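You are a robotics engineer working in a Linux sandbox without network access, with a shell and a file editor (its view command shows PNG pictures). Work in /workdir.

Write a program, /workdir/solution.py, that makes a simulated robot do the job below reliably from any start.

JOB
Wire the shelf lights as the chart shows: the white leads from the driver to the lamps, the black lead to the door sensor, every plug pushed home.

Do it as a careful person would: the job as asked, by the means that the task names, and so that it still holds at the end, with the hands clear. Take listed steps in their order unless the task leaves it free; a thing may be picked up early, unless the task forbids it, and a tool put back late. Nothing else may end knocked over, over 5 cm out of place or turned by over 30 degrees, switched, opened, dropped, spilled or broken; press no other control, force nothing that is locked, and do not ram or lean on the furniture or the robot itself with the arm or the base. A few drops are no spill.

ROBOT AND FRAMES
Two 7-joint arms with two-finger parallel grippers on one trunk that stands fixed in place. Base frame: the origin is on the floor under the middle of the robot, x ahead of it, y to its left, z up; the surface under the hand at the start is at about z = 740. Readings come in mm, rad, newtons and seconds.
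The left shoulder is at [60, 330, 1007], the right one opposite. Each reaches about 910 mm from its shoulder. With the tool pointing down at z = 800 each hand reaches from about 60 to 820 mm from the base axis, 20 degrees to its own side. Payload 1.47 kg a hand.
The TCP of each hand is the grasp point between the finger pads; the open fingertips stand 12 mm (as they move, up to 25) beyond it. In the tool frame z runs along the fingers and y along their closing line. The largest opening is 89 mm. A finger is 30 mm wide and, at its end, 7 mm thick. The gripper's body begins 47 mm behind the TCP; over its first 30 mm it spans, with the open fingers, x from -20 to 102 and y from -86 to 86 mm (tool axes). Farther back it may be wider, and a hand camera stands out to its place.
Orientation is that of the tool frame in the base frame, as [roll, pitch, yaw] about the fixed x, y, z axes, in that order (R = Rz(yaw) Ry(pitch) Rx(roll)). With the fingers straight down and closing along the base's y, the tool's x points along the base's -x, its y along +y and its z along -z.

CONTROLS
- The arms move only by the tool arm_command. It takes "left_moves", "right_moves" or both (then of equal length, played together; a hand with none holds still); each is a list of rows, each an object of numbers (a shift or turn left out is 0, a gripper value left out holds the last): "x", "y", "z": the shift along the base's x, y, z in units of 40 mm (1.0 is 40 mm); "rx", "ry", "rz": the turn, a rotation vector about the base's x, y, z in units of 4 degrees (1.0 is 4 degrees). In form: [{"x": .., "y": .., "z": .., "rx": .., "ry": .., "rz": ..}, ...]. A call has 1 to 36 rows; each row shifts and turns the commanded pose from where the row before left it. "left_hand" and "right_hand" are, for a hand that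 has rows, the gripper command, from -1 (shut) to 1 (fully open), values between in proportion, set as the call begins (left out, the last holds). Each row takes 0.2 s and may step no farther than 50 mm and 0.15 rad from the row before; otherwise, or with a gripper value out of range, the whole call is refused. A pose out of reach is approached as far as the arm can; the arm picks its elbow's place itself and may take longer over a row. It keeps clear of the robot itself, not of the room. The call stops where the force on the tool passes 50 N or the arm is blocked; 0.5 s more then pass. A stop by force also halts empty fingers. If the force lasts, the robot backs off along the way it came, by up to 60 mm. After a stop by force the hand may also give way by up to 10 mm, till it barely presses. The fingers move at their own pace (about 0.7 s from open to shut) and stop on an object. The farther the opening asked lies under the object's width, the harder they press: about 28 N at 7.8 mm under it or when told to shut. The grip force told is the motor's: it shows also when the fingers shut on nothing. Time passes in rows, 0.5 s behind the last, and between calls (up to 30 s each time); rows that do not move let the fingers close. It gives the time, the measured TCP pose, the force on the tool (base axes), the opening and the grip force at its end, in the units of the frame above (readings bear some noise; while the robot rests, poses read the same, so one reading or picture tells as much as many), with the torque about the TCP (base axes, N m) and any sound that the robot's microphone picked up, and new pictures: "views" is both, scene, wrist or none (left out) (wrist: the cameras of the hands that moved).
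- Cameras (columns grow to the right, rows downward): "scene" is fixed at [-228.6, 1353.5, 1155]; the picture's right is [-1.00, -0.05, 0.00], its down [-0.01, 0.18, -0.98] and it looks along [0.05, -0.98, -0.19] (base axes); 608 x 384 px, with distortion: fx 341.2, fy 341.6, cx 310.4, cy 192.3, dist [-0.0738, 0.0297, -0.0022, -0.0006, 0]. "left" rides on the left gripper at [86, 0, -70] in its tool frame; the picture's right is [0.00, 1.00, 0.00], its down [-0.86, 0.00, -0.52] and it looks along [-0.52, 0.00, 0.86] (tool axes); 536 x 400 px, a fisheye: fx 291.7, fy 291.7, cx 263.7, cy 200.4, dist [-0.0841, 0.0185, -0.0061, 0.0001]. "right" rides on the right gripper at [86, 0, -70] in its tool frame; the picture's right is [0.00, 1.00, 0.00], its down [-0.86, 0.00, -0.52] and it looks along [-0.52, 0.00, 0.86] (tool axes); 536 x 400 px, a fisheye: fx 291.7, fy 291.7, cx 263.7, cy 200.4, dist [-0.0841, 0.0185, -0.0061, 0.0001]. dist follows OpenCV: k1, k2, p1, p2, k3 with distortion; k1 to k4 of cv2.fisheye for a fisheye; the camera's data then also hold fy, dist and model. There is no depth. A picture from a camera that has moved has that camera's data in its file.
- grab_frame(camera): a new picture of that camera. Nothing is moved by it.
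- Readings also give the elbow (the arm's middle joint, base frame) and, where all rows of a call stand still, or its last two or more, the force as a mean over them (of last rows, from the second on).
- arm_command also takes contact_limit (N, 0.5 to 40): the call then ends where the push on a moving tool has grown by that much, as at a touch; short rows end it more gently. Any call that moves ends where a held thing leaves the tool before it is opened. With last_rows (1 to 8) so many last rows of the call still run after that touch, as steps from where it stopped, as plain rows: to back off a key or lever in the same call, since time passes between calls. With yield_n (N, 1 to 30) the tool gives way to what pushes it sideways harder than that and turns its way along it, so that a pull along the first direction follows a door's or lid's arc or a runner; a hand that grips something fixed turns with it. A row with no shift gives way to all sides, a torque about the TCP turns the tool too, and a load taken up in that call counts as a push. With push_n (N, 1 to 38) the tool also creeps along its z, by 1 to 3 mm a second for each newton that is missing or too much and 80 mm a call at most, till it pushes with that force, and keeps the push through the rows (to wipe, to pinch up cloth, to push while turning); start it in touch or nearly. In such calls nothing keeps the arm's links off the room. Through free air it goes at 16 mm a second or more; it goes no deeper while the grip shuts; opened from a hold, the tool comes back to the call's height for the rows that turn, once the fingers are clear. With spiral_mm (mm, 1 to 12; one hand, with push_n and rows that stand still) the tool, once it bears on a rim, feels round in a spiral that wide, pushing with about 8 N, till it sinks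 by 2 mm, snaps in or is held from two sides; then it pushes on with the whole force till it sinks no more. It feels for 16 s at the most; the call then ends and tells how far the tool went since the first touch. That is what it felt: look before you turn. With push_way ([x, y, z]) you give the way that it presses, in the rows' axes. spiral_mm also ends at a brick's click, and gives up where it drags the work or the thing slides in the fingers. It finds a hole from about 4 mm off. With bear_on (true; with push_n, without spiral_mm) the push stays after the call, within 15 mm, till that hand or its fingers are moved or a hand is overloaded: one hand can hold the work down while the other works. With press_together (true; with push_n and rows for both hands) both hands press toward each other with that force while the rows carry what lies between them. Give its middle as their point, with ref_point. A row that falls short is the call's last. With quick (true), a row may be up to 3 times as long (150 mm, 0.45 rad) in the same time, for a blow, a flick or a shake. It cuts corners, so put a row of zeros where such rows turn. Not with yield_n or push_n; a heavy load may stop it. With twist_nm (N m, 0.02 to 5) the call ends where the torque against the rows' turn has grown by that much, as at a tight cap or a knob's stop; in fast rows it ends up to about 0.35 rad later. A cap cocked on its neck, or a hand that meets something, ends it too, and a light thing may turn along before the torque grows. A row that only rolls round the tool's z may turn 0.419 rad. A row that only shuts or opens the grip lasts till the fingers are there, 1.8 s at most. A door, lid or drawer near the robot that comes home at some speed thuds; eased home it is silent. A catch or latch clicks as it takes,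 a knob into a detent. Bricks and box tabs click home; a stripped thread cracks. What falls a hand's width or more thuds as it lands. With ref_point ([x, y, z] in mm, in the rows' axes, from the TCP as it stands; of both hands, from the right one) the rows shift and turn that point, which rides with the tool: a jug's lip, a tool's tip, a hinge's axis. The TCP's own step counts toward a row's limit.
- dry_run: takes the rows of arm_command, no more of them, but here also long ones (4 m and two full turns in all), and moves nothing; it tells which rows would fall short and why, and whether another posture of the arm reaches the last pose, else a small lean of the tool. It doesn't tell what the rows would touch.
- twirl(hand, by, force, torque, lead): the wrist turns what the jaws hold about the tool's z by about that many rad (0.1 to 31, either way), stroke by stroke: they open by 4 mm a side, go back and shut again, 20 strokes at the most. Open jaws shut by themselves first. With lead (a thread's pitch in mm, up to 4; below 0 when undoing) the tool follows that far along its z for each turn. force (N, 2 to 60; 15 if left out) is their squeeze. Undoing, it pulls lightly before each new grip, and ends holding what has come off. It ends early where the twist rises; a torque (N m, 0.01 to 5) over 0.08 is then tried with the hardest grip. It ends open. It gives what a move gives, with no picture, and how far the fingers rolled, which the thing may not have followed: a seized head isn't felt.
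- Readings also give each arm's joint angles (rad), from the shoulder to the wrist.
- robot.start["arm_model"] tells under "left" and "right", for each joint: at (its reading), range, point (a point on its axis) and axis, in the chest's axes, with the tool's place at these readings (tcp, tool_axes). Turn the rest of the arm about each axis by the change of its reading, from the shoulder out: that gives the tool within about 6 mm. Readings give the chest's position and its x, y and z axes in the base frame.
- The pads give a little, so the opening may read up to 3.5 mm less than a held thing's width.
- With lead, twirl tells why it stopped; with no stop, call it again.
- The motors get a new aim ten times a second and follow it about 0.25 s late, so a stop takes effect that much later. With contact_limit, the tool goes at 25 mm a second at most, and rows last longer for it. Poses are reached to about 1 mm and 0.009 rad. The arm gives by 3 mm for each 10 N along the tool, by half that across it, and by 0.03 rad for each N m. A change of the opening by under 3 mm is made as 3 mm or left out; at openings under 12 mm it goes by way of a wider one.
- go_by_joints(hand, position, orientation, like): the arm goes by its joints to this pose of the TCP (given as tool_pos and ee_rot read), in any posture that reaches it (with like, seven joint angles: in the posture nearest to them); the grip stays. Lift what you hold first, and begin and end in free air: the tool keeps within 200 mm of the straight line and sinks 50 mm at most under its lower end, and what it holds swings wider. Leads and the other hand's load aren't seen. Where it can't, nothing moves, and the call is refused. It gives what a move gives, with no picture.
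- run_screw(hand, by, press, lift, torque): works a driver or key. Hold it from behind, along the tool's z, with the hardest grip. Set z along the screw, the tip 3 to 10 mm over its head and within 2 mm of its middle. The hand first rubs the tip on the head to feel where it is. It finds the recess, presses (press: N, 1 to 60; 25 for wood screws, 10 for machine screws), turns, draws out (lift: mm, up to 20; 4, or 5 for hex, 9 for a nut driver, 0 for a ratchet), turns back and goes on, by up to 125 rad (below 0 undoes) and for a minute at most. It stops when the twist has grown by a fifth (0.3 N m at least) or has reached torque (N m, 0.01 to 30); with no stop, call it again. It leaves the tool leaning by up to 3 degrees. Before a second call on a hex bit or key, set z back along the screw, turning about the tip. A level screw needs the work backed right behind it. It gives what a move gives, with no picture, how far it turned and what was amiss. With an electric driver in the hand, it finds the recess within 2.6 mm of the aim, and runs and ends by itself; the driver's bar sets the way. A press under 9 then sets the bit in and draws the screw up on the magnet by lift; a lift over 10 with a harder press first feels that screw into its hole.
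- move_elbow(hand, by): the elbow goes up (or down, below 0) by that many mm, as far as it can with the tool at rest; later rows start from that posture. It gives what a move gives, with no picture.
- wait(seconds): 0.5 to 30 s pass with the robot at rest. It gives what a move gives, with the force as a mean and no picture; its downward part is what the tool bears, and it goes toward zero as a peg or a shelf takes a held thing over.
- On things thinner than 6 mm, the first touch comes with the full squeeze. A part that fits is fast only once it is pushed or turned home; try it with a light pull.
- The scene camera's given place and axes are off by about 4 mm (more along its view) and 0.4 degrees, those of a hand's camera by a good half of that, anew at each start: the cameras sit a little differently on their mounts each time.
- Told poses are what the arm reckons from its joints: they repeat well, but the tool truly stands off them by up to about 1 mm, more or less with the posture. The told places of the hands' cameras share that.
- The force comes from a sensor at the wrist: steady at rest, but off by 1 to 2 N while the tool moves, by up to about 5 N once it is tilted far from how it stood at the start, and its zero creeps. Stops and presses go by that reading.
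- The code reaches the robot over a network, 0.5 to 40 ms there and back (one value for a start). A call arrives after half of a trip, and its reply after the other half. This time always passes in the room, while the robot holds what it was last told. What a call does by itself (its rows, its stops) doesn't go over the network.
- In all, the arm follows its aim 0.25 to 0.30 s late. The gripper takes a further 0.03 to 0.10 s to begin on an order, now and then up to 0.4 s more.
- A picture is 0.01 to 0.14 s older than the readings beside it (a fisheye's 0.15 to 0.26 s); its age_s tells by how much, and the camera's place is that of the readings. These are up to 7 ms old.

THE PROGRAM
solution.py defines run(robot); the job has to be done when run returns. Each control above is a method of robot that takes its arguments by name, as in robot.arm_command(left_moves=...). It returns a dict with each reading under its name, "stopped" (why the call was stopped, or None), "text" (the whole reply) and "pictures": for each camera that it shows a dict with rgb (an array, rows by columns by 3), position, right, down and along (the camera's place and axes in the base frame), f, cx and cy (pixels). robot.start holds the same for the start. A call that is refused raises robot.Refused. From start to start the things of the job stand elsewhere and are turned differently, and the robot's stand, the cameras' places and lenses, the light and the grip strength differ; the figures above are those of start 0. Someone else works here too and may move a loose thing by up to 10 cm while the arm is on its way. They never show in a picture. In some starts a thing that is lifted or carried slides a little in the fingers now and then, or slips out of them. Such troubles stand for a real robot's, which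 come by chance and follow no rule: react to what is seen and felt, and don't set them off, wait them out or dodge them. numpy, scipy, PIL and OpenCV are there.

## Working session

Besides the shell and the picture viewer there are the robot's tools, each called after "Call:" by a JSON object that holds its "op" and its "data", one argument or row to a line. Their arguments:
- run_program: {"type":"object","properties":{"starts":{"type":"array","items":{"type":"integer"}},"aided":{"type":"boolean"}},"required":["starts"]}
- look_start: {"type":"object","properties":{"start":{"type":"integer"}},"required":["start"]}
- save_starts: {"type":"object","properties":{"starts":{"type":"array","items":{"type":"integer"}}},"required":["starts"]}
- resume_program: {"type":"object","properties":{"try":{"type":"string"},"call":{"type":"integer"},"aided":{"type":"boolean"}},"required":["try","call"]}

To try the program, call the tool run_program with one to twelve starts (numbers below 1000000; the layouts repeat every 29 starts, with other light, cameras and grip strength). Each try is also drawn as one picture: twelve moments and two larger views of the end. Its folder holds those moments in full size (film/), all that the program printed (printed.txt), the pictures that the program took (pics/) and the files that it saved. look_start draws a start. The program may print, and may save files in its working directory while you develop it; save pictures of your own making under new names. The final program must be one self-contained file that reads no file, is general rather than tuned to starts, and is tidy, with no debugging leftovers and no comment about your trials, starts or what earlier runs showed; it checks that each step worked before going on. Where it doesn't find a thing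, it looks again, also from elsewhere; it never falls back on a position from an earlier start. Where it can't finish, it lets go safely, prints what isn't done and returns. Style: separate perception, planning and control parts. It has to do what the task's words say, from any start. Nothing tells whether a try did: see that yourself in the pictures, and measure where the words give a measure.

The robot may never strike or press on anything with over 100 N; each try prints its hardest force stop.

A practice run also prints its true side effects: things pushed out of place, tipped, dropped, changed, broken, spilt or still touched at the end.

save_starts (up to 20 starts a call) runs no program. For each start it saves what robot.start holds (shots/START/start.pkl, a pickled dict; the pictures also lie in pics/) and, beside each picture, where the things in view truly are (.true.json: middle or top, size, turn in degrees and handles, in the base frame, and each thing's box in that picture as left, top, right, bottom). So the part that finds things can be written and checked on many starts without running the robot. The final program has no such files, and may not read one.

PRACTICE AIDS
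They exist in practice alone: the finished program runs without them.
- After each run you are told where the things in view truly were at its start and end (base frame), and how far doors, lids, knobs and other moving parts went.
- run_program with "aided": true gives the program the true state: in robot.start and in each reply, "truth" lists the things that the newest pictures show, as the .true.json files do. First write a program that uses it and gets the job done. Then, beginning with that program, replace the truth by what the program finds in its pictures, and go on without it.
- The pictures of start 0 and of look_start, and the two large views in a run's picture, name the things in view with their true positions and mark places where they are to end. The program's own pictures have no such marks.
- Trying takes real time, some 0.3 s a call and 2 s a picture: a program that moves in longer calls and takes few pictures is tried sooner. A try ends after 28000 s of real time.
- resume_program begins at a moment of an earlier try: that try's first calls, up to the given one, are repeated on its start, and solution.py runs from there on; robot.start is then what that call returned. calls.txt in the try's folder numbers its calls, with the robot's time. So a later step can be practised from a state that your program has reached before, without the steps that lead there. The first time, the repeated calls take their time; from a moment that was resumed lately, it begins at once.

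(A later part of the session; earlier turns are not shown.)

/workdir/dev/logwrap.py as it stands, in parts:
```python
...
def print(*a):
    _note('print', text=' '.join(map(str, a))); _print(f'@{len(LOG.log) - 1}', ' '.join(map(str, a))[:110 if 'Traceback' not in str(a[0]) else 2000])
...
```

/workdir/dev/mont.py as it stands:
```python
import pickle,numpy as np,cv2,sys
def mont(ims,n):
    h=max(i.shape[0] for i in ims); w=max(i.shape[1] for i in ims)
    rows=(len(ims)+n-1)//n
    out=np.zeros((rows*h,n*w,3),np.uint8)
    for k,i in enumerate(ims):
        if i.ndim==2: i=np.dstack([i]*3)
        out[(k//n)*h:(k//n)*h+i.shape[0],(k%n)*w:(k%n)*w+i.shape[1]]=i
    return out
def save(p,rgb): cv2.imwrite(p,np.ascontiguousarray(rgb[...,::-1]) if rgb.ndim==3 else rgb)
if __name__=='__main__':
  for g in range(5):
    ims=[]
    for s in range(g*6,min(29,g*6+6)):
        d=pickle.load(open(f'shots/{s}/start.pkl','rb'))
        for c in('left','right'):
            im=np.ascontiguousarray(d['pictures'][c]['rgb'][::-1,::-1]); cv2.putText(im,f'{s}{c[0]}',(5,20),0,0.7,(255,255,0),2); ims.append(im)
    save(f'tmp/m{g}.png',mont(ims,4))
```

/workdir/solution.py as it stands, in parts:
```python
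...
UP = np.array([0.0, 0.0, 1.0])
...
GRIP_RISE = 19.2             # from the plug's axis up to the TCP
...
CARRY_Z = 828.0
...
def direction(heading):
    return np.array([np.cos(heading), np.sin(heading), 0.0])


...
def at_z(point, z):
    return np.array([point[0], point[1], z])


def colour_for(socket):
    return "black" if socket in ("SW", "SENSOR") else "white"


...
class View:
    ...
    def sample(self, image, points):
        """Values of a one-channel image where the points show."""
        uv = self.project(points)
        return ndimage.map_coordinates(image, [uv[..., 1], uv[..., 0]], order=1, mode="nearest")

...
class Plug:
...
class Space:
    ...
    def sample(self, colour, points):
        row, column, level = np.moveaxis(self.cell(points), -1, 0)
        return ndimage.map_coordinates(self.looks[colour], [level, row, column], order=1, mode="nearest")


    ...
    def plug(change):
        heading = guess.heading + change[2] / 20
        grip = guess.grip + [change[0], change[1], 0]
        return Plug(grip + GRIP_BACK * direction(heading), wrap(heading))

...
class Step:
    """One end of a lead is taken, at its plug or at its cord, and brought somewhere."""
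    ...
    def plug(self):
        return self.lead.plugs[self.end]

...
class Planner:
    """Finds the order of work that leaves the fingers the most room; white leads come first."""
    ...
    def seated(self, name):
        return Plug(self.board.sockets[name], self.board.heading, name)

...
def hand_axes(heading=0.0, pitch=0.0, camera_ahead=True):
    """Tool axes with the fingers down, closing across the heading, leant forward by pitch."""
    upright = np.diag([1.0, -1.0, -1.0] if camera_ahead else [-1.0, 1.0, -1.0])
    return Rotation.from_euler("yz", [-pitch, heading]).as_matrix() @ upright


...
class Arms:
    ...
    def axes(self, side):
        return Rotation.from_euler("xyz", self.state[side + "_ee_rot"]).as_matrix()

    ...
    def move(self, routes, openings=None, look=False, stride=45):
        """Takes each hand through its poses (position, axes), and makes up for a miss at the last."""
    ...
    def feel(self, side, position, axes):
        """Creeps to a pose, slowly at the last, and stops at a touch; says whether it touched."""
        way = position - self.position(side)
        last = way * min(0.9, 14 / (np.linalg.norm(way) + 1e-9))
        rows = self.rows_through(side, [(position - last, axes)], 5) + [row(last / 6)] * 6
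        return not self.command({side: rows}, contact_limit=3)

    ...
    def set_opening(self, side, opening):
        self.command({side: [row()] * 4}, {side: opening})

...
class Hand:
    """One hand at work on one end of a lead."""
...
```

```bash
cd /workdir; python3 dev/steps.py runs/014_start6[01] runs/014_start7[58]
```

```text
== runs/014_start60
@7 d0.6 r [72,-196]21° >C c0.2 n2/1.0 z766 w12.9 | t29.6 p27.5(1s,0°) S20.2(3s,2°) *snap 
@21 d0.6 r [66,26]27° >3 c0.3 n2/1.0 z766 w12.9 | t29.5 p26.7(1s,0°) S19.0(4s,3°) *snap 
@35 d0.6 l [105,355]-26° >A c0.4 n1/1.0 z766 w12.9 | t27.9 p25.2(1s,1°) S18.1(3s,2°) *snap 
@49 d0.6 r [114,-82]17° >1 c0.6 n2/1.0 z765 w12.9 | t28.9 p27.1(1s,0°) S23.9(17s,1°) p19.6(2s,2°) *snap 
@65 d0.6 l [121,134]27° >B c0.4 n2/1.0 z766 w12.9 | t26.9 p25.5(1s,0°) S17.8(3s,2°) *snap 
@79 d0.6 r [176,-157]32° ~3>[186,-85] c0.3 z766 w3.1 
@88 d0.6 r [158,242]-16° >2 c0.9 n2/1.0 z766 w12.9 | t30.0 p27.5(1s,1°) S19.9(4s,3°) *snap 
@102 d0.7 r [205,-87]35° >SW c0.6 n2/1.0 z766 w12.9 | t31.1 p26.7(1s,0°) p19.0(2s,2°) *snap 
@117 d0.8 r [123,-313]-44° >SENSOR c0.4 n2/1.0 z767 w12.9 | t32.1 p27.5(1s,0°) p20.1(2s,2°) *snap 
@136 d1.1 !All leads are wired as the chart shows, and every plug is home. 
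== runs/014_start61
@7 d0.6 l [75,56]25° >[91,-52] c0.4 n1/1.0 z765 w13.0 
@17 d0.6 l [62,-0]4° >1 c0.3 n2/1.0 z766 w13.0 | t28.5 p26.9(1s,1°) S19.5(9s,2°) *snap 
@31 d0.6 r [51,-119]-7° >C c0.3 n3/1.1 z765 w13.0 | t29.0 p27.3(1s,0°) S23.9(17s,0°) p19.1(2s,1°) *snap 
@47 d0.6 l [108,348]4° >A c0.3 n2/1.0 z766 w13.0 | t30.1 p27.5(1s,0°) S19.0(3s,3°) *snap 
@61 d0.6 l [100,227]9° >2 c0.7 n1/1.0 z765 w13.0 | t29.5 p26.8(1s,0°) S19.4(8s,3°) *snap 
@75 d0.6 l [127,163]25° >B c0.6 n1/0.9 z765 w13.0 | t29.1 p26.6(1s,0°) S22.1(16s,7°) p16.7(2s,8°) *snap 
@91 d0.6 l [97,-49]-25° >3 c0.3 n2/1.0 z766 w13.0 | t28.6 p26.9(1s,0°) S19.0(3s,4°) *snap 
@105 d0.6 r [127,-368]-13° >SENSOR c0.4 n3/1.0 z766 w13.0 | t33.1 p29.6(1s,0°) p19.0(2s,1°) *snap 
@120 d0.6 r [99,-247]-19° >SW c0.6 n3/1.0 z765 w13.0 | t33.5 p30.8(1s,0°) S20.8(3s,2°) *snap 
@134 d0.3 !All leads are wired as the chart shows, and every plug is home. 
== runs/014_start75
@7 d0.6 l [129,-4]20° >3 c0.4 n2/1.0 z767 w12.9 | t28.5 p26.9(1s,1°) S23.8(17s,1°) p19.4(2s,1°) *snap 
@23 d0.6 r [130,-190]-22° >C c0.4 n2/1.0 z766 w12.9 | t29.4 p27.0(1s,1°) S19.3(3s,3°) *snap 
@37 d0.6 l [115,357]-22° >A c0.4 n2/1.0 z765 w12.9 | t28.1 p25.8(1s,0°) S18.2(4s,2°) *snap 
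@51 d0.6 l [143,107]39° >B c0.5 n3/1.0 z766 w12.9 | t27.9 p26.5(1s,0°) S19.1(3s,2°) *snap 
@65 d0.6 l [71,-76]-44° >1 c0.6 n7/1.0 z765 w12.9 | t33.8 p31.3(1s,1°) S28.7(17s,3°) p27.6(2s,4°) p20.2(2s,5°) *snap 
@82 d0.6 l [159,238]-18° >2 c0.9 n2/1.0 z766 w12.9 | t29.3 p26.9(1s,1°) S19.3(8s,3°) *snap 
@96 d0.6 r [124,-258]-9° >SW c1.2 n1/1.0 z765 w12.9 | t31.2 p26.6(1s,0°) p19.0(2s,1°) *snap 
@111 d0.6 r [137,-368]-62° >SENSOR c0.5 n3/1.0 z765 w12.9 | t33.6 p30.2(1s,0°) p20.1(2s,1°) *snap 
@126 d0.4 !All leads are wired as the chart shows, and every plug is home. 
== runs/014_start78
@7 d0.6 r [135,-37]31° >1 c0.6 n1/0.9 z765 w12.9 | t30.4 p27.6(1s,0°) S20.4(4s,1°) *snap 
@21 d0.6 r [127,-191]-54° >[46,-85] c0.4 n3/1.0 z766 w12.9 
@31 d0.6 r [86,25]-6° >3 c0.3 n2/1.0 z766 w12.9 | t31.1 p28.6(1s,0°) S20.9(4s,2°) *snap 
@45 d0.6 l [72,145]5° >B c0.3 n2/1.0 z766 w12.9 | t30.2 p27.9(1s,1°) S20.6(3s,3°) *snap 
@59 d0.6 r [67,-145]-28° >C c0.2 n3/1.0 z766 w12.9 | t31.7 p29.1(1s,0°) S21.3(4s,2°) *snap 
@73 d0.6 l [160,374]8° >A c0.5 n2/0.9 z766 w12.9 | t28.1 p26.6(1s,1°) S19.4(3s,2°) *snap 
@87 d0.6 r [130,243]6° >2 c0.8 n3/1.0 z766 w12.9 | t30.2 p27.9(1s,0°) S20.6(3s,2°) *snap 
@101 d0.6 r [64,-87]-0° >SW c0.2 n1/1.0 z767 w12.9 | t33.3 p30.4(1s,0°) S20.7(2s,1°) *snap 
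@115 d0.6 r [189,-313]-63° >SENSOR c0.6 n2/1.0 z766 w12.9 | t34.4 p31.4(1s,0°) S21.3(3s,2°) *snap 
@129 d0.4 !All leads are wired as the chart shows, and every plug is home. 
```

View /workdir/runs/014_start61/film.png

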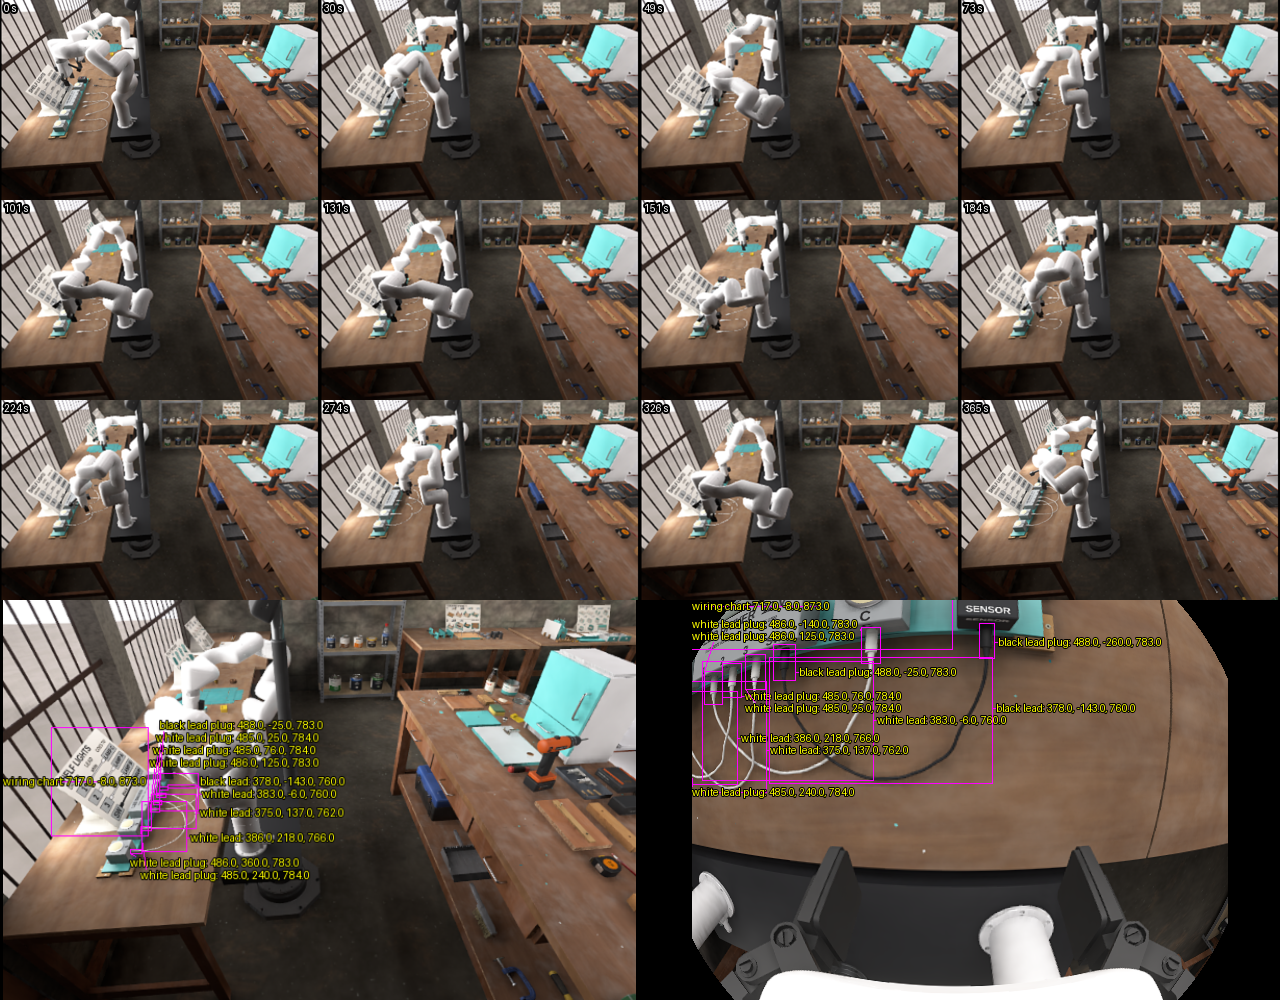

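```bash
cd /workdir && cp solution.py dev/good_014.py && cat > dev/faults.py <<'E'

# ---- development only: injected faults
import random as _random
_F = dict(queue=None, now=None, n=0)
_ns2 = Planner.next_step
def _next2(self, leads, home, *a):
    if _F['queue'] is None:
        seed = int(abs(LOG.start['left_tool_pos'][0] * 10 + LOG.start['right_tool_pos'][1] * 10)); _F['rng'] = _random.Random(seed)
        _F['queue'] = _F['rng'].sample(FAULTS, min(len(FAULTS), NFAULT))
    st = _ns2(self, leads, home, *a); _F['now'] = None
    if st and st.target.socket and not st.plug.socket and _F['queue'] and len(home) >= _F['n']:
        f = _F['queue'][0]
        if f == 'wrong':
            taken = {p.socket for l in leads for p in l.plugs}
            free = [n for n in self.board.sockets if n not in taken and colour_for(n) == 'white' and n != st.target.socket]
            if not (st.lead.plugs[1 - st.end].socket and free and st.lead.colour == 'white'):
                _F['queue'].append(_F['queue'].pop(0)); return st
            n = min(free, key=lambda n: np.linalg.norm(self.board.sockets[n] - st.target.front)); st = Step(st.lead, st.end, self.seated(n))
        _F['now'] = _F['queue'].pop(0); _F['n'] = len(home) + 1 + _F['rng'].choice([0, 0, 1]); print('FAULT', f, st.target.socket)
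    return st
Planner.next_step = _next2
def _slip(h):
    h.arms.set_opening(h.side, 25); h.arms.set_opening(h.side, 0); _F['now'] = None
_carry = Hand.carry
def carry(self, place, heading):
    if _F['now'] == 'drop':
        self.arms.move({self.side: [(at_z(self.position, CARRY_Z), self.arms.axes(self.side))]}, stride=20)
        t = _F['rng'].uniform(0.3, 1)
        self.arms.move({self.side: [(at_z(self.position * (1 - t) + t * place, CARRY_Z), self.arms.axes(self.side))]}, stride=25); _slip(self)
    _carry(self, place, heading)
Hand.carry = carry
_pi = Hand.plug_in
def plug_in(self, target, colour):
    if _F['now'] == 'aim': target = Plug(target.front + _F['rng'].choice([-10, 10]) * self.board.leftward, target.heading, target.socket)
    return _pi(self, target, colour)
Hand.plug_in = plug_in
_press = Hand.press
def press(self, force, **o):
    if _F['now'] == 'mouth': _slip(self)
    _press(self, force, **o)
    if _F['now'] == 'half': _press(self, 12); _slip(self)
Hand.press = press
_co = Hand.close_on
def close_on(self, place, heading, width):
    if _F['now'] in ('slide', 'slideback'):
        _co(self, place + (6 if _F['now'] == 'slide' else -6) * direction(heading) + 3 * UP, heading, width)
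    elif _F['now'] in ('pitchup', 'pitchdown'):
        a = np.radians(14 if _F['now'] == 'pitchup' else -14); ax = hand_axes(heading, a)
        self.arms.feel(self.side, place + 1.0 * UP - GRIP_RISE * ax[:, 2], ax); self.arms.set_opening(self.side, 0)
    else: _co(self, place, heading, width)
Hand.close_on = close_on
E
cat > fault_build.sh <<'E'
cd /workdir; (cat src/p[0-9]*.py dev/logwrap.py; echo "FAULTS = '$1'.split(); NFAULT = $2"; cat dev/faults.py) > solution.py
E
mv fault_build.sh dev/; sh dev/fault_build.sh "drop wrong aim mouth half slide slideback pitchup pitchdown" 4; python3 -m pyflakes solution.py
```

```text
python3.13: No module named pyflakes
```

Call:
{"op": "run_program", "data": {
  "starts": [0,3,4,8,9,12],
  "aided": true
}}

```text
start 0: the program ran to its end; ended at 386 s after 152 calls; force stops 0; side effects: none; picture: runs/015_start0/film.png
truly, at the start (base frame, mm): white lead middle [286.0, -217.0, 743.0]; white lead plug middle [407.0, -161.0, 746.0], turned -90.0 degrees; white lead plug middle [407.0, -281.0, 746.0], turned -92.0 degrees; white lead middle [261.0, 168.0, 743.0]; white lead plug middle [348.0, 271.0, 746.0], turned -66.0 degrees; white lead plug middle [396.0, 161.0, 746.0], turned -66.0 degrees; white lead middle [306.0, -31.0, 743.0]; white lead plug middle [436.0, 5.0, 746.0], turned -101.0 degrees; white lead plug middle [413.0, -113.0, 746.0], turned -101.0 degrees; black lead middle [270.0, -352.0, 743.0]; black lead plug middle [408.0, -347.0, 746.0], turned -114.0 degrees; black lead plug middle [357.0, -456.0, 746.0], turned -115.0 degrees; wiring chart middle [744.0, -21.0, 873.0], turned -90.0 degrees
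truly, at the end (base frame, mm): white lead middle [382.0, -157.0, 760.0]; white lead plug middle [486.0, -25.0, 782.0], turned -90.0 degrees; white lead plug middle [485.0, -290.0, 783.0], turned -90.0 degrees; white lead middle [387.0, 68.0, 766.0]; white lead plug middle [485.0, 210.0, 784.0], turned -91.0 degrees; white lead plug middle [486.0, -75.0, 784.0], turned -90.0 degrees; white lead middle [375.0, -17.0, 759.0]; white lead plug middle [486.0, 90.0, 783.0], turned -90.0 degrees; white lead plug middle [486.0, -125.0, 783.0], turned -91.0 degrees; black lead middle [378.0, -292.0, 760.0]; black lead plug middle [488.0, -175.0, 783.0], turned -90.0 degrees; black lead plug middle [488.0, -410.0, 783.0], turned -90.0 degrees; wiring chart middle [744.0, -21.0, 873.0], turned -90.0 degrees
@7 FAULT aim B
@21 FAULT pitchup 1
@60 FAULT slide C
@74 FAULT half 1
@152 All leads are wired as the chart shows, and every plug is home.

start 3: the program ran to its end; ended at 550 s after 220 calls; force stops 0; side effects: none; picture: runs/015_start3/film.png
truly, at the start (base frame, mm): white lead middle [326.0, -20.0, 743.0]; white lead plug middle [442.0, 49.0, 746.0], turned -86.0 degrees; white lead plug middle [451.0, -71.0, 746.0], turned -86.0 degrees; white lead middle [280.0, 331.0, 743.0]; white lead plug middle [396.0, 399.0, 746.0], turned -86.0 degrees; white lead plug middle [404.0, 279.0, 746.0], turned -86.0 degrees; white lead middle [294.0, 109.0, 743.0]; white lead plug middle [377.0, 215.0, 746.0], turned -64.0 degrees; white lead plug middle [429.0, 107.0, 746.0], turned -64.0 degrees; black lead middle [272.0, -234.0, 743.0]; black lead plug middle [405.0, -203.0, 746.0], turned -103.0 degrees; black lead plug middle [379.0,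 -320.0, 746.0], turned -103.0 degrees; wiring chart middle [717.0, -8.0, 873.0], turned -88.0 degrees
truly, at the end (base frame, mm): white lead middle [383.0, -10.0, 760.0]; white lead plug middle [485.0, 125.0, 784.0], turned -89.0 degrees; white lead plug middle [486.0, -140.0, 783.0], turned -90.0 degrees; white lead middle [386.0, 218.0, 765.0]; white lead plug middle [486.0, 360.0, 783.0], turned -89.0 degrees; white lead plug middle [485.0, 75.0, 784.0], turned -91.0 degrees; white lead middle [375.0, 137.0, 761.0]; white lead plug middle [486.0, 240.0, 783.0], turned -90.0 degrees; white lead plug middle [485.0, 25.0, 784.0], turned -91.0 degrees; black lead middle [377.0, -143.0, 760.0]; black lead plug middle [488.0, -25.0, 783.0], turned -90.0 degrees; black lead plug middle [488.0, -260.0, 783.0], turned -90.0 degrees; wiring chart middle [717.0, -8.0, 873.0], turned -88.0 degrees
@17 FAULT drop 1
@28 Looking again: the plug has slipped
@48 FAULT pitchup 1
@87 FAULT half A
@105 FAULT wrong 3
@220 All leads are wired as the chart shows, and every plug is home.

start 4: the program ran to its end; ended at 394 s after 157 calls; force stops 0; side effects: none; picture: runs/015_start4/film.png
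truly, at the start (base frame, mm): white lead middle [329.0, -137.0, 743.0]; white lead plug middle [446.0, -70.0, 746.0], turned -86.0 degrees; white lead plug middle [453.0, -189.0, 746.0], turned -86.0 degrees; white lead middle [319.0, 274.0, 743.0]; white lead plug middle [428.0, 353.0, 746.0], turned -81.0 degrees; white lead plug middle [448.0, 235.0, 746.0], turned -81.0 degrees; white lead middle [281.0, 52.0, 743.0]; white lead plug middle [415.0, 54.0, 746.0], turned -116.0 degrees; white lead plug middle [363.0, -54.0, 746.0], turned -116.0 degrees; black lead middle [278.0, -317.0, 743.0]; black lead plug middle [390.0, -237.0, 746.0], turned -80.0 degrees; black lead plug middle [409.0, -356.0, 746.0], turned -80.0 degrees; wiring chart middle [714.0, 41.0, 873.0], turned -89.0 degrees
truly, at the end (base frame, mm): white lead middle [383.0, -106.0, 760.0]; white lead plug middle [485.0, 25.0, 783.0], turned -90.0 degrees; white lead plug middle [486.0, -240.0, 783.0], turned -90.0 degrees; white lead middle [386.0, 117.0, 765.0]; white lead plug middle [485.0, 260.0, 784.0], turned -90.0 degrees; white lead plug middle [486.0, -25.0, 783.0], turned -91.0 degrees; white lead middle [375.0, 34.0, 758.0]; white lead plug middle [486.0, 140.0, 783.0], turned -90.0 degrees; white lead plug middle [486.0, -75.0, 783.0], turned -90.0 degrees; black lead middle [378.0, -242.0, 760.0]; black lead plug middle [488.0, -125.0, 783.0], turned -90.0 degrees; black lead plug middle [488.0, -360.0, 783.0], turned -90.0 degrees; wiring chart middle [714.0, 41.0, 873.0], turned -89.0 degrees
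@17 FAULT pitchup B
@57 FAULT slide 1
@71 FAULT slideback 3
@99 FAULT aim 2
@157 All leads are wired as the chart shows, and every plug is home.

start 8: the program ran to its end; ended at 564 s after 210 calls; force stops 0; side effects: none; picture: runs/015_start8/film.png
truly, at the start (base frame, mm): white lead middle [281.0, -103.0, 743.0]; white lead plug middle [401.0, -41.0, 746.0], turned -88.0 degrees; white lead plug middle [403.0, -160.0, 746.0], turned -89.0 degrees; white lead middle [368.0, 170.0, 743.0]; white lead plug middle [495.0, 216.0, 746.0], turned -97.0 degrees; white lead plug middle [481.0, 96.0, 746.0], turned -97.0 degrees; white lead middle [335.0, -54.0, 743.0]; white lead plug middle [433.0, 37.0, 746.0], turned -74.0 degrees; white lead plug middle [468.0, -77.0, 746.0], turned -74.0 degrees; black lead middle [327.0, -297.0, 743.0]; black lead plug middle [450.0, -239.0, 746.0], turned -91.0 degrees; black lead plug middle [449.0, -359.0, 746.0], turned -91.0 degrees; wiring chart middle [785.0, -63.0, 873.0], turned -92.0 degrees
truly, at the end (base frame, mm): white lead middle [432.0, -160.0, 764.0]; white lead plug middle [536.0, -25.0, 783.0], turned -88.0 degrees; white lead plug middle [536.0, -290.0, 783.0], turned -90.0 degrees; white lead middle [436.0, 66.0, 767.0]; white lead plug middle [536.0, 210.0, 783.0], turned -90.0 degrees; white lead plug middle [536.0, -75.0, 783.0], turned -90.0 degrees; white lead middle [425.0, -22.0, 760.0]; white lead plug middle [536.0, 90.0, 783.0], turned -89.0 degrees; white lead plug middle [536.0, -125.0, 783.0], turned -90.0 degrees; black lead middle [428.0, -291.0, 760.0]; black lead plug middle [538.0, -175.0, 783.0], turned -90.0 degrees; black lead plug middle [538.0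, -410.0, 783.0], turned -90.0 degrees; wiring chart middle [785.0, -63.0, 873.0], turned -92.0 degrees
@17 FAULT slide C
@45 FAULT pitchup 1
@84 FAULT aim 2
@138 FAULT pitchdown A
@210 All leads are wired as the chart shows, and every plug is home.

start 9: the program ran to its end; ended at 533 s after 212 calls; force stops 0; side effects: none; picture: runs/015_start9/film.png
truly, at the start (base frame, mm): white lead middle [327.0, -109.0, 743.0]; white lead plug middle [447.0, -46.0, 746.0], turned -89.0 degrees; white lead plug middle [449.0, -166.0, 746.0], turned -89.0 degrees; white lead middle [321.0, 198.0, 743.0]; white lead plug middle [427.0, 280.0, 746.0], turned -79.0 degrees; white lead plug middle [450.0, 162.0, 746.0], turned -79.0 degrees; white lead middle [292.0, 23.0, 743.0]; white lead plug middle [389.0, 116.0, 746.0], turned -73.0 degrees; white lead plug middle [425.0, 1.0, 746.0], turned -73.0 degrees; black lead middle [244.0, -262.0, 742.0]; black lead plug middle [380.0, -258.0, 746.0], turned -114.0 degrees; black lead plug middle [331.0, -367.0, 746.0], turned -114.0 degrees; wiring chart middle [751.0, 56.0, 873.0], turned -97.0 degrees
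truly, at the end (base frame, mm): white lead middle [383.0, -106.0, 761.0]; white lead plug middle [486.0, 25.0, 783.0], turned -90.0 degrees; white lead plug middle [486.0, -240.0, 783.0], turned -90.0 degrees; white lead middle [386.0, 118.0, 765.0]; white lead plug middle [486.0, 260.0, 783.0], turned -90.0 degrees; white lead plug middle [486.0, -25.0, 783.0], turned -90.0 degrees; white lead middle [375.0, 28.0, 759.0]; white lead plug middle [486.0, 140.0, 783.0], turned -89.0 degrees; white lead plug middle [486.0, -75.0, 783.0], turned -89.0 degrees; black lead middle [378.0, -242.0, 760.0]; black lead plug middle [488.0, -125.0, 783.0], turned -90.0 degrees; black lead plug middle [488.0, -360.0, 783.0], turned -90.0 degrees; wiring chart middle [751.0, 56.0, 873.0], turned -97.0 degrees
@17 FAULT slideback A
@45 FAULT pitchup 1
@84 FAULT mouth 1
@96 Looking again: the plug has slipped
@212 All leads are wired as the chart shows, and every plug is home.

start 12: the program ran to its end; ended at 441 s after 173 calls; force stops 0; side effects: none; picture: runs/015_start12/film.png
truly, at the start (base frame, mm): white lead middle [309.0, -174.0, 743.0]; white lead plug middle [442.0, -158.0, 746.0], turned -110.0 degrees; white lead plug middle [402.0, -271.0, 746.0], turned -110.0 degrees; white lead middle [267.0, 14.0, 744.0]; white lead plug middle [375.0, 89.0, 746.0], turned -82.0 degrees; white lead plug middle [398.0, -33.0, 746.0], turned -87.0 degrees; white lead middle [324.0, 6.0, 743.0]; white lead plug middle [452.0, 36.0, 746.0], turned -102.0 degrees; white lead plug middle [429.0, -82.0, 746.0], turned -103.0 degrees; black lead middle [278.0, -470.0, 743.0]; black lead plug middle [407.0, -424.0, 746.0], turned -96.0 degrees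; black lead plug middle [394.0, -543.0, 746.0], turned -96.0 degrees; wiring chart middle [761.0, -144.0, 873.0], turned -87.0 degrees
truly, at the end (base frame, mm): white lead middle [383.0, -208.0, 759.0]; white lead plug middle [485.0, -75.0, 782.0], turned -90.0 degrees; white lead plug middle [486.0, -340.0, 783.0], turned -90.0 degrees; white lead middle [386.0, 18.0, 764.0]; white lead plug middle [485.0, 160.0, 783.0], turned -90.0 degrees; white lead plug middle [486.0, -125.0, 783.0], turned -90.0 degrees; white lead middle [375.0, -69.0, 759.0]; white lead plug middle [486.0, 40.0, 783.0], turned -90.0 degrees; white lead plug middle [486.0, -175.0, 782.0], turned -90.0 degrees; black lead middle [378.0, -342.0, 760.0]; black lead plug middle [488.0, -225.0, 783.0], turned -90.0 degrees; black lead plug middle [488.0, -460.0, 783.0], turned -90.0 degrees
@17 FAULT pitchdown 1
@61 FAULT half 1
@95 FAULT slideback 3
@109 FAULT slide A
@173 All leads are wired as the chart shows, and every plug is home.
```

```bash
cd /workdir && cp dev/good_014.py solution.py; python3 dev/steps.py runs/015_start{0,3,8,9,12}
```

```text
== runs/015_start0
@7 d0.6 l [67,106]-11° >B c0.3 !FAULT aim B n2/1.0 z766 w12.8 | t28.5 p28.1(1s,1°) S18.4(14s,2°) *snap 
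@21 d0.6 r [96,-62]-0° >1 c0.5 !FAULT pitchup 1 n3/1.0 z768 w12.8 | t28.9 p28.4(1s,1°) S14.7(9s,2°) p14.7(2s,2°) p14.7(2s,2°) | t19.4 
@46 d0.6 r [90,-11]-27° >3 c0.3 n4/1.0 z766 w12.8 | t28.8 p27.4(1s,1°) S19.9(4s,3°) *snap 
@60 d0.7 r [91,-173]-46° >C c0.3 !FAULT slide C n3/1.0 z769 w12.8 | t23.1 p22.9(1s,0°) S14.2(3s,1°) *snap 
@74 d0.6 r [57,66]25° >1 c0.2 !FAULT half 1 n4/1.0 z766 w12.8 | t30.7 p28.7(1s,1°) p26.6(1s,1°) p21.3(2s,1°) *snap 
@92 d0.6 l [154,369]23° >A c0.5 n3/0.9 z766 w12.8 | t27.1 p24.5(1s,1°) S18.5(8s,3°) *snap 
@106 d0.7 l [101,255]32° >2 c0.8 n3/1.0 z766 w12.8 | t28.6 p26.6(1s,1°) S23.2(17s,1°) p19.2(2s,2°) *snap 
@122 d0.6 r [97,-245]-24° >SW c0.8 n3/1.0 z766 w12.8 | t32.7 p29.3(1s,1°) p19.2(2s,1°) *snap 
@137 d0.6 r [145,-348]-59° >SENSOR c0.5 n3/0.9 z766 w12.8 | t30.3 p25.6(1s,-0°) p18.2(2s,1°) *snap 
@152 d0.3 !All leads are wired as the chart shows, and every plug is home. 
== runs/015_start3
@7 d0.6 l [76,57]25° >[91,-51] c0.4 n2/1.0 z766 w12.9 
@17 d0.6 l [63,1]4° >1 c0.3 !FAULT drop 1 n2/1.0 !Looking again: the plug has slipped z766 w12.9 
@34 d0.6 r [53,-119]4° >C c0.3 n3/1.1 z766 w12.9 | t30.9 p28.4(1s,1°) S20.7(4s,3°) *snap 
@48 d0.6 l [48,44]14° >1 c0.2 !FAULT pitchup 1 n3/1.0 z768 w12.9 | t30.1 p29.6(1s,1°) S15.1(9s,1°) p15.0(2s,1°) p15.0(2s,1°) | t18.8 
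@73 d0.6 l [53,54]-7° >1 c0.2 n3/1.1 z766 w12.9 | t29.5 p28.0(1s,0°) S21.0(3s,2°) *snap 
@87 d0.6 l [109,349]4° >A c0.3 !FAULT half A n1/1.0 z766 w12.9 | t27.4 p25.9(1s,1°) p24.0(1s,1°) p18.5(2s,1°) *snap 
@105 d0.6 l [100,228]9° >2 c0.7 !FAULT wrong 3 n1/1.0 z766 w12.9 | t29.2 p26.4(1s,0°) S18.9(3s,1°) *snap 
@119 d0.6 l 30° >[142,74] c0.6 z803 w12.9 *pop123 
@130 d0.6 l [128,164]26° >B c0.4 n2/1.0 z766 w12.9 | t29.2 p26.6(1s,1°) S18.7(4s,3°) *snap 
@144 d0.7 l [106,111]-34° ~9>[78,12] c0.5 z767 w3.1 
@153 d0.6 l [133,86]-47° ~5>[133,88] c0.3 z766 w3.7 
@162 d0.6 l [148,97]-32° >2 c0.5 n2/1.0 z766 w12.9 | t30.3 p27.8(1s,0°) S19.7(3s,3°) *snap 
@176 d0.6 l [99,-51]-35° >3 c0.3 n2/1.0 z766 w12.9 | t30.7 p28.2(1s,0°) S20.7(4s,3°) *snap 
@190 d0.6 r [128,-366]-14° >SENSOR c0.4 n2/1.0 z766 w12.9 | t32.0 p28.3(1s,0°) p20.3(2s,1°) *snap 
@205 d0.6 r [100,-246]-20° >SW c0.6 n2/1.0 z765 w12.9 | t31.0 p27.7(1s,0°) p20.4(2s,1°) *snap 
@220 d0.4 !All leads are wired as the chart shows, and every plug is home. 
== runs/015_start8
@7 d0.6 r [106,-139]-1° >[46,-101] c0.2 n2/1.0 z767 w12.8 
@17 d0.6 r [151,-60]1° >C c0.6 !FAULT slide C n2/1.0 z768 w12.8 | t23.9 p23.8(1s,1°) S13.7(6s,2°) *snap 
@31 d0.6 r [85,21]16° >3 c0.3 n2/1.0 z766 w12.8 | t28.7 p26.8(1s,0°) S18.6(4s,4°) *snap 
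@45 d0.6 r [137,50]69° >1 c0.4 !FAULT pitchup 1 n2/1.0 z768 w12.8 | t27.0 p26.5(1s,1°) S12.6(15s,0°) p12.5(2s,0°) p12.5(2s,1°) | t19.0 
@70 d0.5 r [116,49]37° >1 c0.4 n3/1.0 z766 w12.8 | t28.5 p26.5(1s,0°) S18.7(5s,3°) *snap 
@84 d0.5 r [72,197]-6° >2 c0.6 !FAULT aim 2 n3/1.0 z767 w12.8 | t29.9 p29.4(1s,1°) S29.3(17s,1°) | t29.8 p29.3(1s,1°) S29.3(17s,1°) 
@110 d0.6 r [63,196]0° >2 c0.6 n2/1.0 z766 w12.8 | t28.7 p26.4(1s,1°) S18.5(4s,3°) *snap 
@124 d0.6 l [119,137]22° >B c0.4 n2/1.0 z767 w12.8 | t27.8 p25.4(1s,0°) S18.2(10s,2°) *snap 
@138 d0.6 l [58,300]48° >A c0.2 !FAULT pitchdown A n3/1.0 z768 w12.8 | t30.0 p29.8(1s,1°) S26.1(10s,2°) p24.0(2s,4°) p19.6(2s,4°) | t24.5 p24.0(1s,0°) S24.3(17s,0°) 
@166 d0.6 l [61,300]44° >A c0.2 n3/1.0 z767 w12.8 | t29.3 p26.7(1s,1°) S18.6(3s,3°) *snap 
@180 d0.6 r [63,-103]8° >SW c0.2 n2/1.0 z766 w12.8 | t31.9 p27.2(1s,1°) p19.2(2s,1°) *snap 
@195 d0.5 r [105,-259]-21° >SENSOR c0.4 n2/1.0 z766 w12.8 | t34.7 p30.9(1s,0°) p20.5(2s,1°) *snap 
@210 d0.4 !All leads are wired as the chart shows, and every plug is home. 
== runs/015_start9
@7 d0.6 l [58,3]0° >[47,113] c0.4 n2/1.1 z766 w12.8 
@17 d0.6 l [76,328]11° >A c0.2 !FAULT slideback A n2/1.0 z769 w12.8 | t35.6 p35.4(1s,0°) S21.0(5s,10°) *snap 
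@31 d0.6 r [79,49]17° >3 c0.3 n2/1.0 z766 w12.8 | t28.9 p26.4(1s,0°) S18.4(4s,3°) *snap 
@45 d0.6 l [63,106]20° >1 c0.2 !FAULT pitchup 1 n2/1.0 z768 w12.8 | t26.4 p25.9(1s,1°) S15.2(12s,1°) p15.1(2s,1°) p15.1(2s,1°) | t20.0 
@70 d0.6 r [52,-112]-28° >C c0.3 n3/1.0 z765 w12.8 | t28.3 p26.0(1s,0°) S18.0(3s,2°) *snap 
@84 d0.6 l [68,94]44° >1 c0.2 !FAULT mouth 1 n2/1.0 !Looking again: the plug has slipped z766 w12.8 | t29.8 
@102 d0.6 r [60,47]39° ~3>[47,101] c0.2 z766 w3.5 
@111 d0.6 l [64,94]46° >1 c0.2 n2/1.0 z766 w12.8 | t30.5 p27.9(1s,0°) S20.3(3s,2°) *snap 
@125 d0.6 l [53,210]12° >2 c0.6 n3/0.9 z766 w12.8 | t30.2 p27.8(1s,1°) S24.1(17s,3°) p23.7(2s,3°) p20.9(2s,4°) | t26.7 p24.4(1s,0°) S21.0(16s,7°) p20.3(2s,8°) p17.5(2s,8°) 
@155 d0.6 l [69,243]0° >2 c0.8 n2/1.0 z766 w12.8 | t29.0 p26.7(1s,0°) S18.9(3s,2°) *snap 
@169 d0.6 l [112,163]32° >B c0.3 n2/1.0 z766 w12.8 | t29.3 p26.9(1s,0°) S18.8(3s,3°) *snap 
@183 d0.6 r [126,-206]-24° >SW c0.6 n2/1.0 z766 w12.8 | t30.6 p29.0(1s,0°) S18.7(3s,2°) *snap 
@197 d0.6 r [171,-313]-58° >SENSOR c0.5 n3/1.0 z766 w12.8 | t32.9 p27.5(1s,0°) p19.8(2s,1°) *snap 
@212 d0.4 !All leads are wired as the chart shows, and every plug is home. 
== runs/015_start12
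@7 d0.6 r [76,70]-13° >[46,-76] c0.5 n1/1.0 z765 w12.8 
@17 d0.6 r [63,-5]-20° >1 c0.3 !FAULT pitchdown 1 n2/1.1 z770 w12.8 | t29.6 p28.4(1s,0°) S16.3(13s,9°) p16.1(2s,10°) p16.1(2s,10°) | t22.6 p20.7(1s,1°) S15.2(11s,3°) p15.2(2s,3°) p15.2(2s,3°) 
@47 d0.6 r [102,-117]-28° >C c0.4 n1/1.0 z766 w12.8 | t29.8 p27.9(1s,0°) S19.7(4s,2°) *snap 
@61 d0.6 r [67,32]8° >1 c0.2 !FAULT half 1 n1/1.0 z766 w12.8 | t29.5 p27.5(1s,1°) p25.5(1s,1°) p19.8(2s,2°) *snap 
@79 d0.6 r [107,116]8° >2 c0.4 n1/1.0 z766 w12.8 | t30.2 p27.9(1s,0°) S23.6(17s,1°) p19.1(2s,2°) *snap 
@95 d0.6 r [60,-67]-33° >3 c0.2 !FAULT slideback 3 n2/1.0 z769 w12.8 | t35.9 p35.8(1s,1°) S21.0(6s,10°) *snap 
@109 d0.6 l [128,238]39° >A c0.4 !FAULT slide A n2/0.9 z769 w12.8 | t24.4 p23.2(1s,0°) S16.2(3s,3°) p16.1(2s,3°) p16.1(2s,3°) | t24.5 p22.0(1s,0°) S16.0(3s,1°) *snap 
@131 d0.6 l [49,184]20° >B c0.2 n2/1.0 z766 w12.8 | t31.4 p28.7(1s,0°) S21.2(3s,2°) *snap 
@145 d0.6 r [100,-272]-7° >SW c1.4 n2/1.0 z765 w12.8 | t31.7 p30.0(1s,1°) S20.2(3s,2°) *snap 
@159 d0.6 r [112,-381]-60° >SENSOR c0.4 n3/1.0 z765 w12.8 | t33.7 p31.3(1s,0°) S20.6(3s,2°) *snap 
@173 d0.4 !All leads are wired as the chart shows, and every plug is home. 
```

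```bash
cd /workdir && cat dev/brief.py; python3 dev/brief.py runs/015_start9 125 156; python3 - <<'E'
import sys,pickle; sys.path.insert(0,'dev')
from mont import *
log=pickle.load(open('runs/015_start9/log.pkl','rb'))
ims=[r['pictures']['left']['rgb'] for t,r in log[126:166] if 'left' in r['pictures'] and 'survey' not in t]
save('tmp/v.png',mont([cv2.resize(i[100:400,100:440],None,fx=1.3,fy=1.3) for i in ims[:6]],3))
E
```

```text
import sys,pickle,numpy as np
log=pickle.load(open(sys.argv[1]+'/log.pkl','rb'))
a,b=(int(sys.argv[2]),int(sys.argv[3])) if len(sys.argv)>3 else (0,9999)
for i,(tag,r) in enumerate(log):
    if not a<=i<=b or 'clock' not in r: continue
    for h in ('left','right'):
        if h not in tag.split(' ')[0]: continue
        ex={k[:12]:v for k,v in r.items() if k=='heard' or 'first touch' in k or 'short' in k}
        print(i,h[0],tag.split(' ',1)[1],'|',r['clock'],r[h+'_tool_pos'],np.round(np.degrees(r[h+'_ee_rot']),1),'F',np.round(r.get(h+'_mean force',r[h+'_wrist_force']),1),'w',r[h+'_grip_width'],(r['stopped'] or '')[15:75],ex or '', r[h+'_joint angles'] if len(sys.argv)>4 else '', 'PIC' if h in r['pictures'] else '')
125 l move<look_from<survey_leads | 302.6 [339.5, 38.9, 993.9] [-180.   -12.     0.3] F [-0.2 -1.1 -0.1] w 88.3    PIC
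125 r move<look_from<survey_leads | 302.6 [342.2, -330.5, 994.0] [179.8 -12.2   0.5] F [-0.2 -0.7  0.1] w 89.0    PIC
126 l move<hover<take_plug | 310.6 [447.8, 160.3, 814.1] [1.799e+02 1.000e-01 1.200e+01] F [ 0.2 -0.4 -0.9] w 22.4    PIC
126 r move<hover<take_plug | 310.6 [300.7, -494.8, 1019.7] [-1.8e+02 -1.0e-01 -1.0e-01] F [-0.3 -0.2  0. ] w 89.0    PIC
127 l feel<close_on<close_on | 313.8 [444.3, 160.2, 766.1] [-180.     0.2   11.4] F [-0.2 -0.3  0. ] w 22.4    
128 l set_opening<close_on<close_on | 315.5 [444.2, 160.3, 766.0] [-180.     0.2   11.4] F [-0.2 -0.3 -0.1] w 12.8    
129 l move<carry<carry | 317.1 [444.1, 160.4, 828.1] [-180.     0.2   11.4] F [-0.1 -0.2 -0.3] w 12.8    
130 l move<carry<carry | 319.4 [439.8, -24.3, 827.8] [ 1.799e+02 -1.000e-01  4.000e-01] F [-0.2 -0.2 -0.4] w 12.8    
131 l move<plug_in<plug_in | 320.3 [440.0, -23.0, 802.8] [-1.8e+02 -1.0e-01  4.0e-01] F [-0.3 -0.2 -0.3] w 12.8    
132 l move<plug_in<plug_in | 321.6 [457.5, -24.6, 804.1] [ 1.799e+02 -1.000e-01  4.000e-01] F [-0.1 -0.3 -0.3] w 12.8    PIC
133 l feel<plug_in<plug_in | 323.4 [469.9, -25.3, 803.2] [1.799e+02 4.000e-01 1.000e-01] F [-0.8 -2.8 -0.8] w 12.8 6 (left hand): the force on the tool changed by as much as w   
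134 l push<press<press | 324.6 [472.3, -25.2, 803.2] [ 1.799e+02  6.000e-01 -1.000e-01] F [-4.7 -2.5  1. ] w 12.8    
135 l push<press<press | 341.3 [476.0, -27.5, 804.9] [-178.4    2.7    3. ] F [-8.2 -0.9 -0.3] w 12.8  {'the left too': [3.7, -2.2, 1.8]}  
136 l push<press<press | 343.2 [476.4, -27.8, 805.2] [-178.1    3.4    3.1] F [-20.7   8.3  -2.9] w 12.8    
137 l push<press<press | 345.6 [479.2, -27.7, 805.0] [-178.     3.7    3.1] F [-25.5   9.8  -0.5] w 12.8    
138 l move<draw_back<plug_in | 347.9 [470.7, -30.4, 810.7] [179.   -2.3   0.3] F [-0.2 -0.4 -0.2] w 12.8    
139 l move<draw_back<plug_in | 350.0 [457.5, -28.7, 806.8] [1.798e+02 1.000e-01 2.000e-01] F [-0.2 -0.3 -0.3] w 12.8    
140 l move<plug_in<plug_in | 351.1 [456.7, -24.3, 806.6] [-1.798e+02 -1.000e-01  2.000e-01] F [-0.1 -0.3 -0.3] w 12.8    PIC
141 l feel<plug_in<plug_in | 353.2 [473.4, -25.2, 806.9] [179.6   0.    0.5] F [-0.6 -3.8  0.8] w 12.8 8 (left hand): the force on the tool changed by as much as w   
142 l push<press<press | 354.3 [475.7, -25.4, 807.0] [179.7   0.4   0.5] F [-5.5 -2.   3.8] w 12.8    
143 l push<press<press | 370.4 [479.1, -25.1, 809.4] [179.3   6.8  -0.2] F [-9.1 -0.9  0.2] w 12.8 7 (left hand): it sank and bears again, or is held from two  {'the left too': [3.7, 0.4, 2.5]}  
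144 l push<press<press | 372.3 [479.8, -25.2, 809.5] [179.8   8.1  -0.3] F [-19.4   5.2   8.3] w 12.8    
145 l push<press<press | 374.7 [482.6, -25.5, 807.0] [179.8   8.4  -0.3] F [-25.3   5.9   9. ] w 12.8    
146 l move<draw_back<plug_in | 376.4 [469.7, -24.3, 809.2] [179.2  -1.5   0.7] F [-0.3 -0.3 -0.3] w 12.8    
147 l move<draw_back<plug_in | 377.7 [456.9, -26.4, 807.4] [-1.797e+02 -1.000e-01  1.000e-01] F [-0.1 -0.2 -0.1] w 12.8    
148 l move<draw_back<plug_in | 379.1 [440.1, -26.5, 807.6] [-1.798e+02 -1.000e-01  1.000e-01] F [ 0.3 -0.2 -0.1] w 12.8    
149 l move<carry<carry | 380.2 [440.0, -26.7, 827.2] [-1.798e+02 -1.000e-01  1.000e-01] F [-0.2 -0.3 -0.4] w 12.8    
150 l move<carry<carry | 382.8 [432.5, 195.3, 828.1] [-179.9    0.    -4.6] F [-0.4 -0.5 -0.3] w 12.8    
151 l feel<lay_down<carry_out | 386.8 [434.5, 194.5, 766.8] [ 1.797e+02  1.000e-01 -5.100e+00] F [-0.1 -0.4  0.1] w 12.8 16 (left hand): the force on the tool changed by as much as    
152 l set_opening<let_go<advance | 388.4 [434.5, 194.5, 766.8] [ 1.797e+02  1.000e-01 -5.100e+00] F [-0.2 -0.5  0. ] w 21.8    
153 l move<let_go<advance | 389.9 [434.5, 194.6, 869.7] [ 1.798e+02  1.000e-01 -5.300e+00] F [-0.2 -0.3 -0.1] w 21.8    
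154 l move<look_from<survey_leads | 392.4 [339.1, 230.0, 993.8] [-180.   -11.8    0.5] F [-0.1 -0.4 -0.1] w 88.3    PIC
154 r move<look_from<survey_leads | 392.4 [340.2, -141.0, 993.4] [-179.9  -12.1    0.3] F [0.1 0.5 0.1] w 89.0    PIC
155 l move<look_from<survey_leads | 394.4 [339.4, 38.4, 993.6] [-180.   -12.2    0.4] F [-0.2 -1.   0.1] w 88.3    PIC
155 r move<look_from<survey_leads | 394.4 [342.3, -331.8, 993.1] [179.9 -12.    0.4] F [-0.4 -0.8  0. ] w 89.0    PIC
156 l move<hover<take_plug | 404.4 [430.5, 194.2, 815.2] [1.799e+02 0.000e+00 1.000e-01] F [ 0.1 -0.5 -0.5] w 22.4    PIC
156 r move<hover<take_plug | 404.4 [300.0, -494.6, 1020.4] [-179.9    0.     0. ] F [-0.2 -0.3 -0. ] w 89.0    PIC
```

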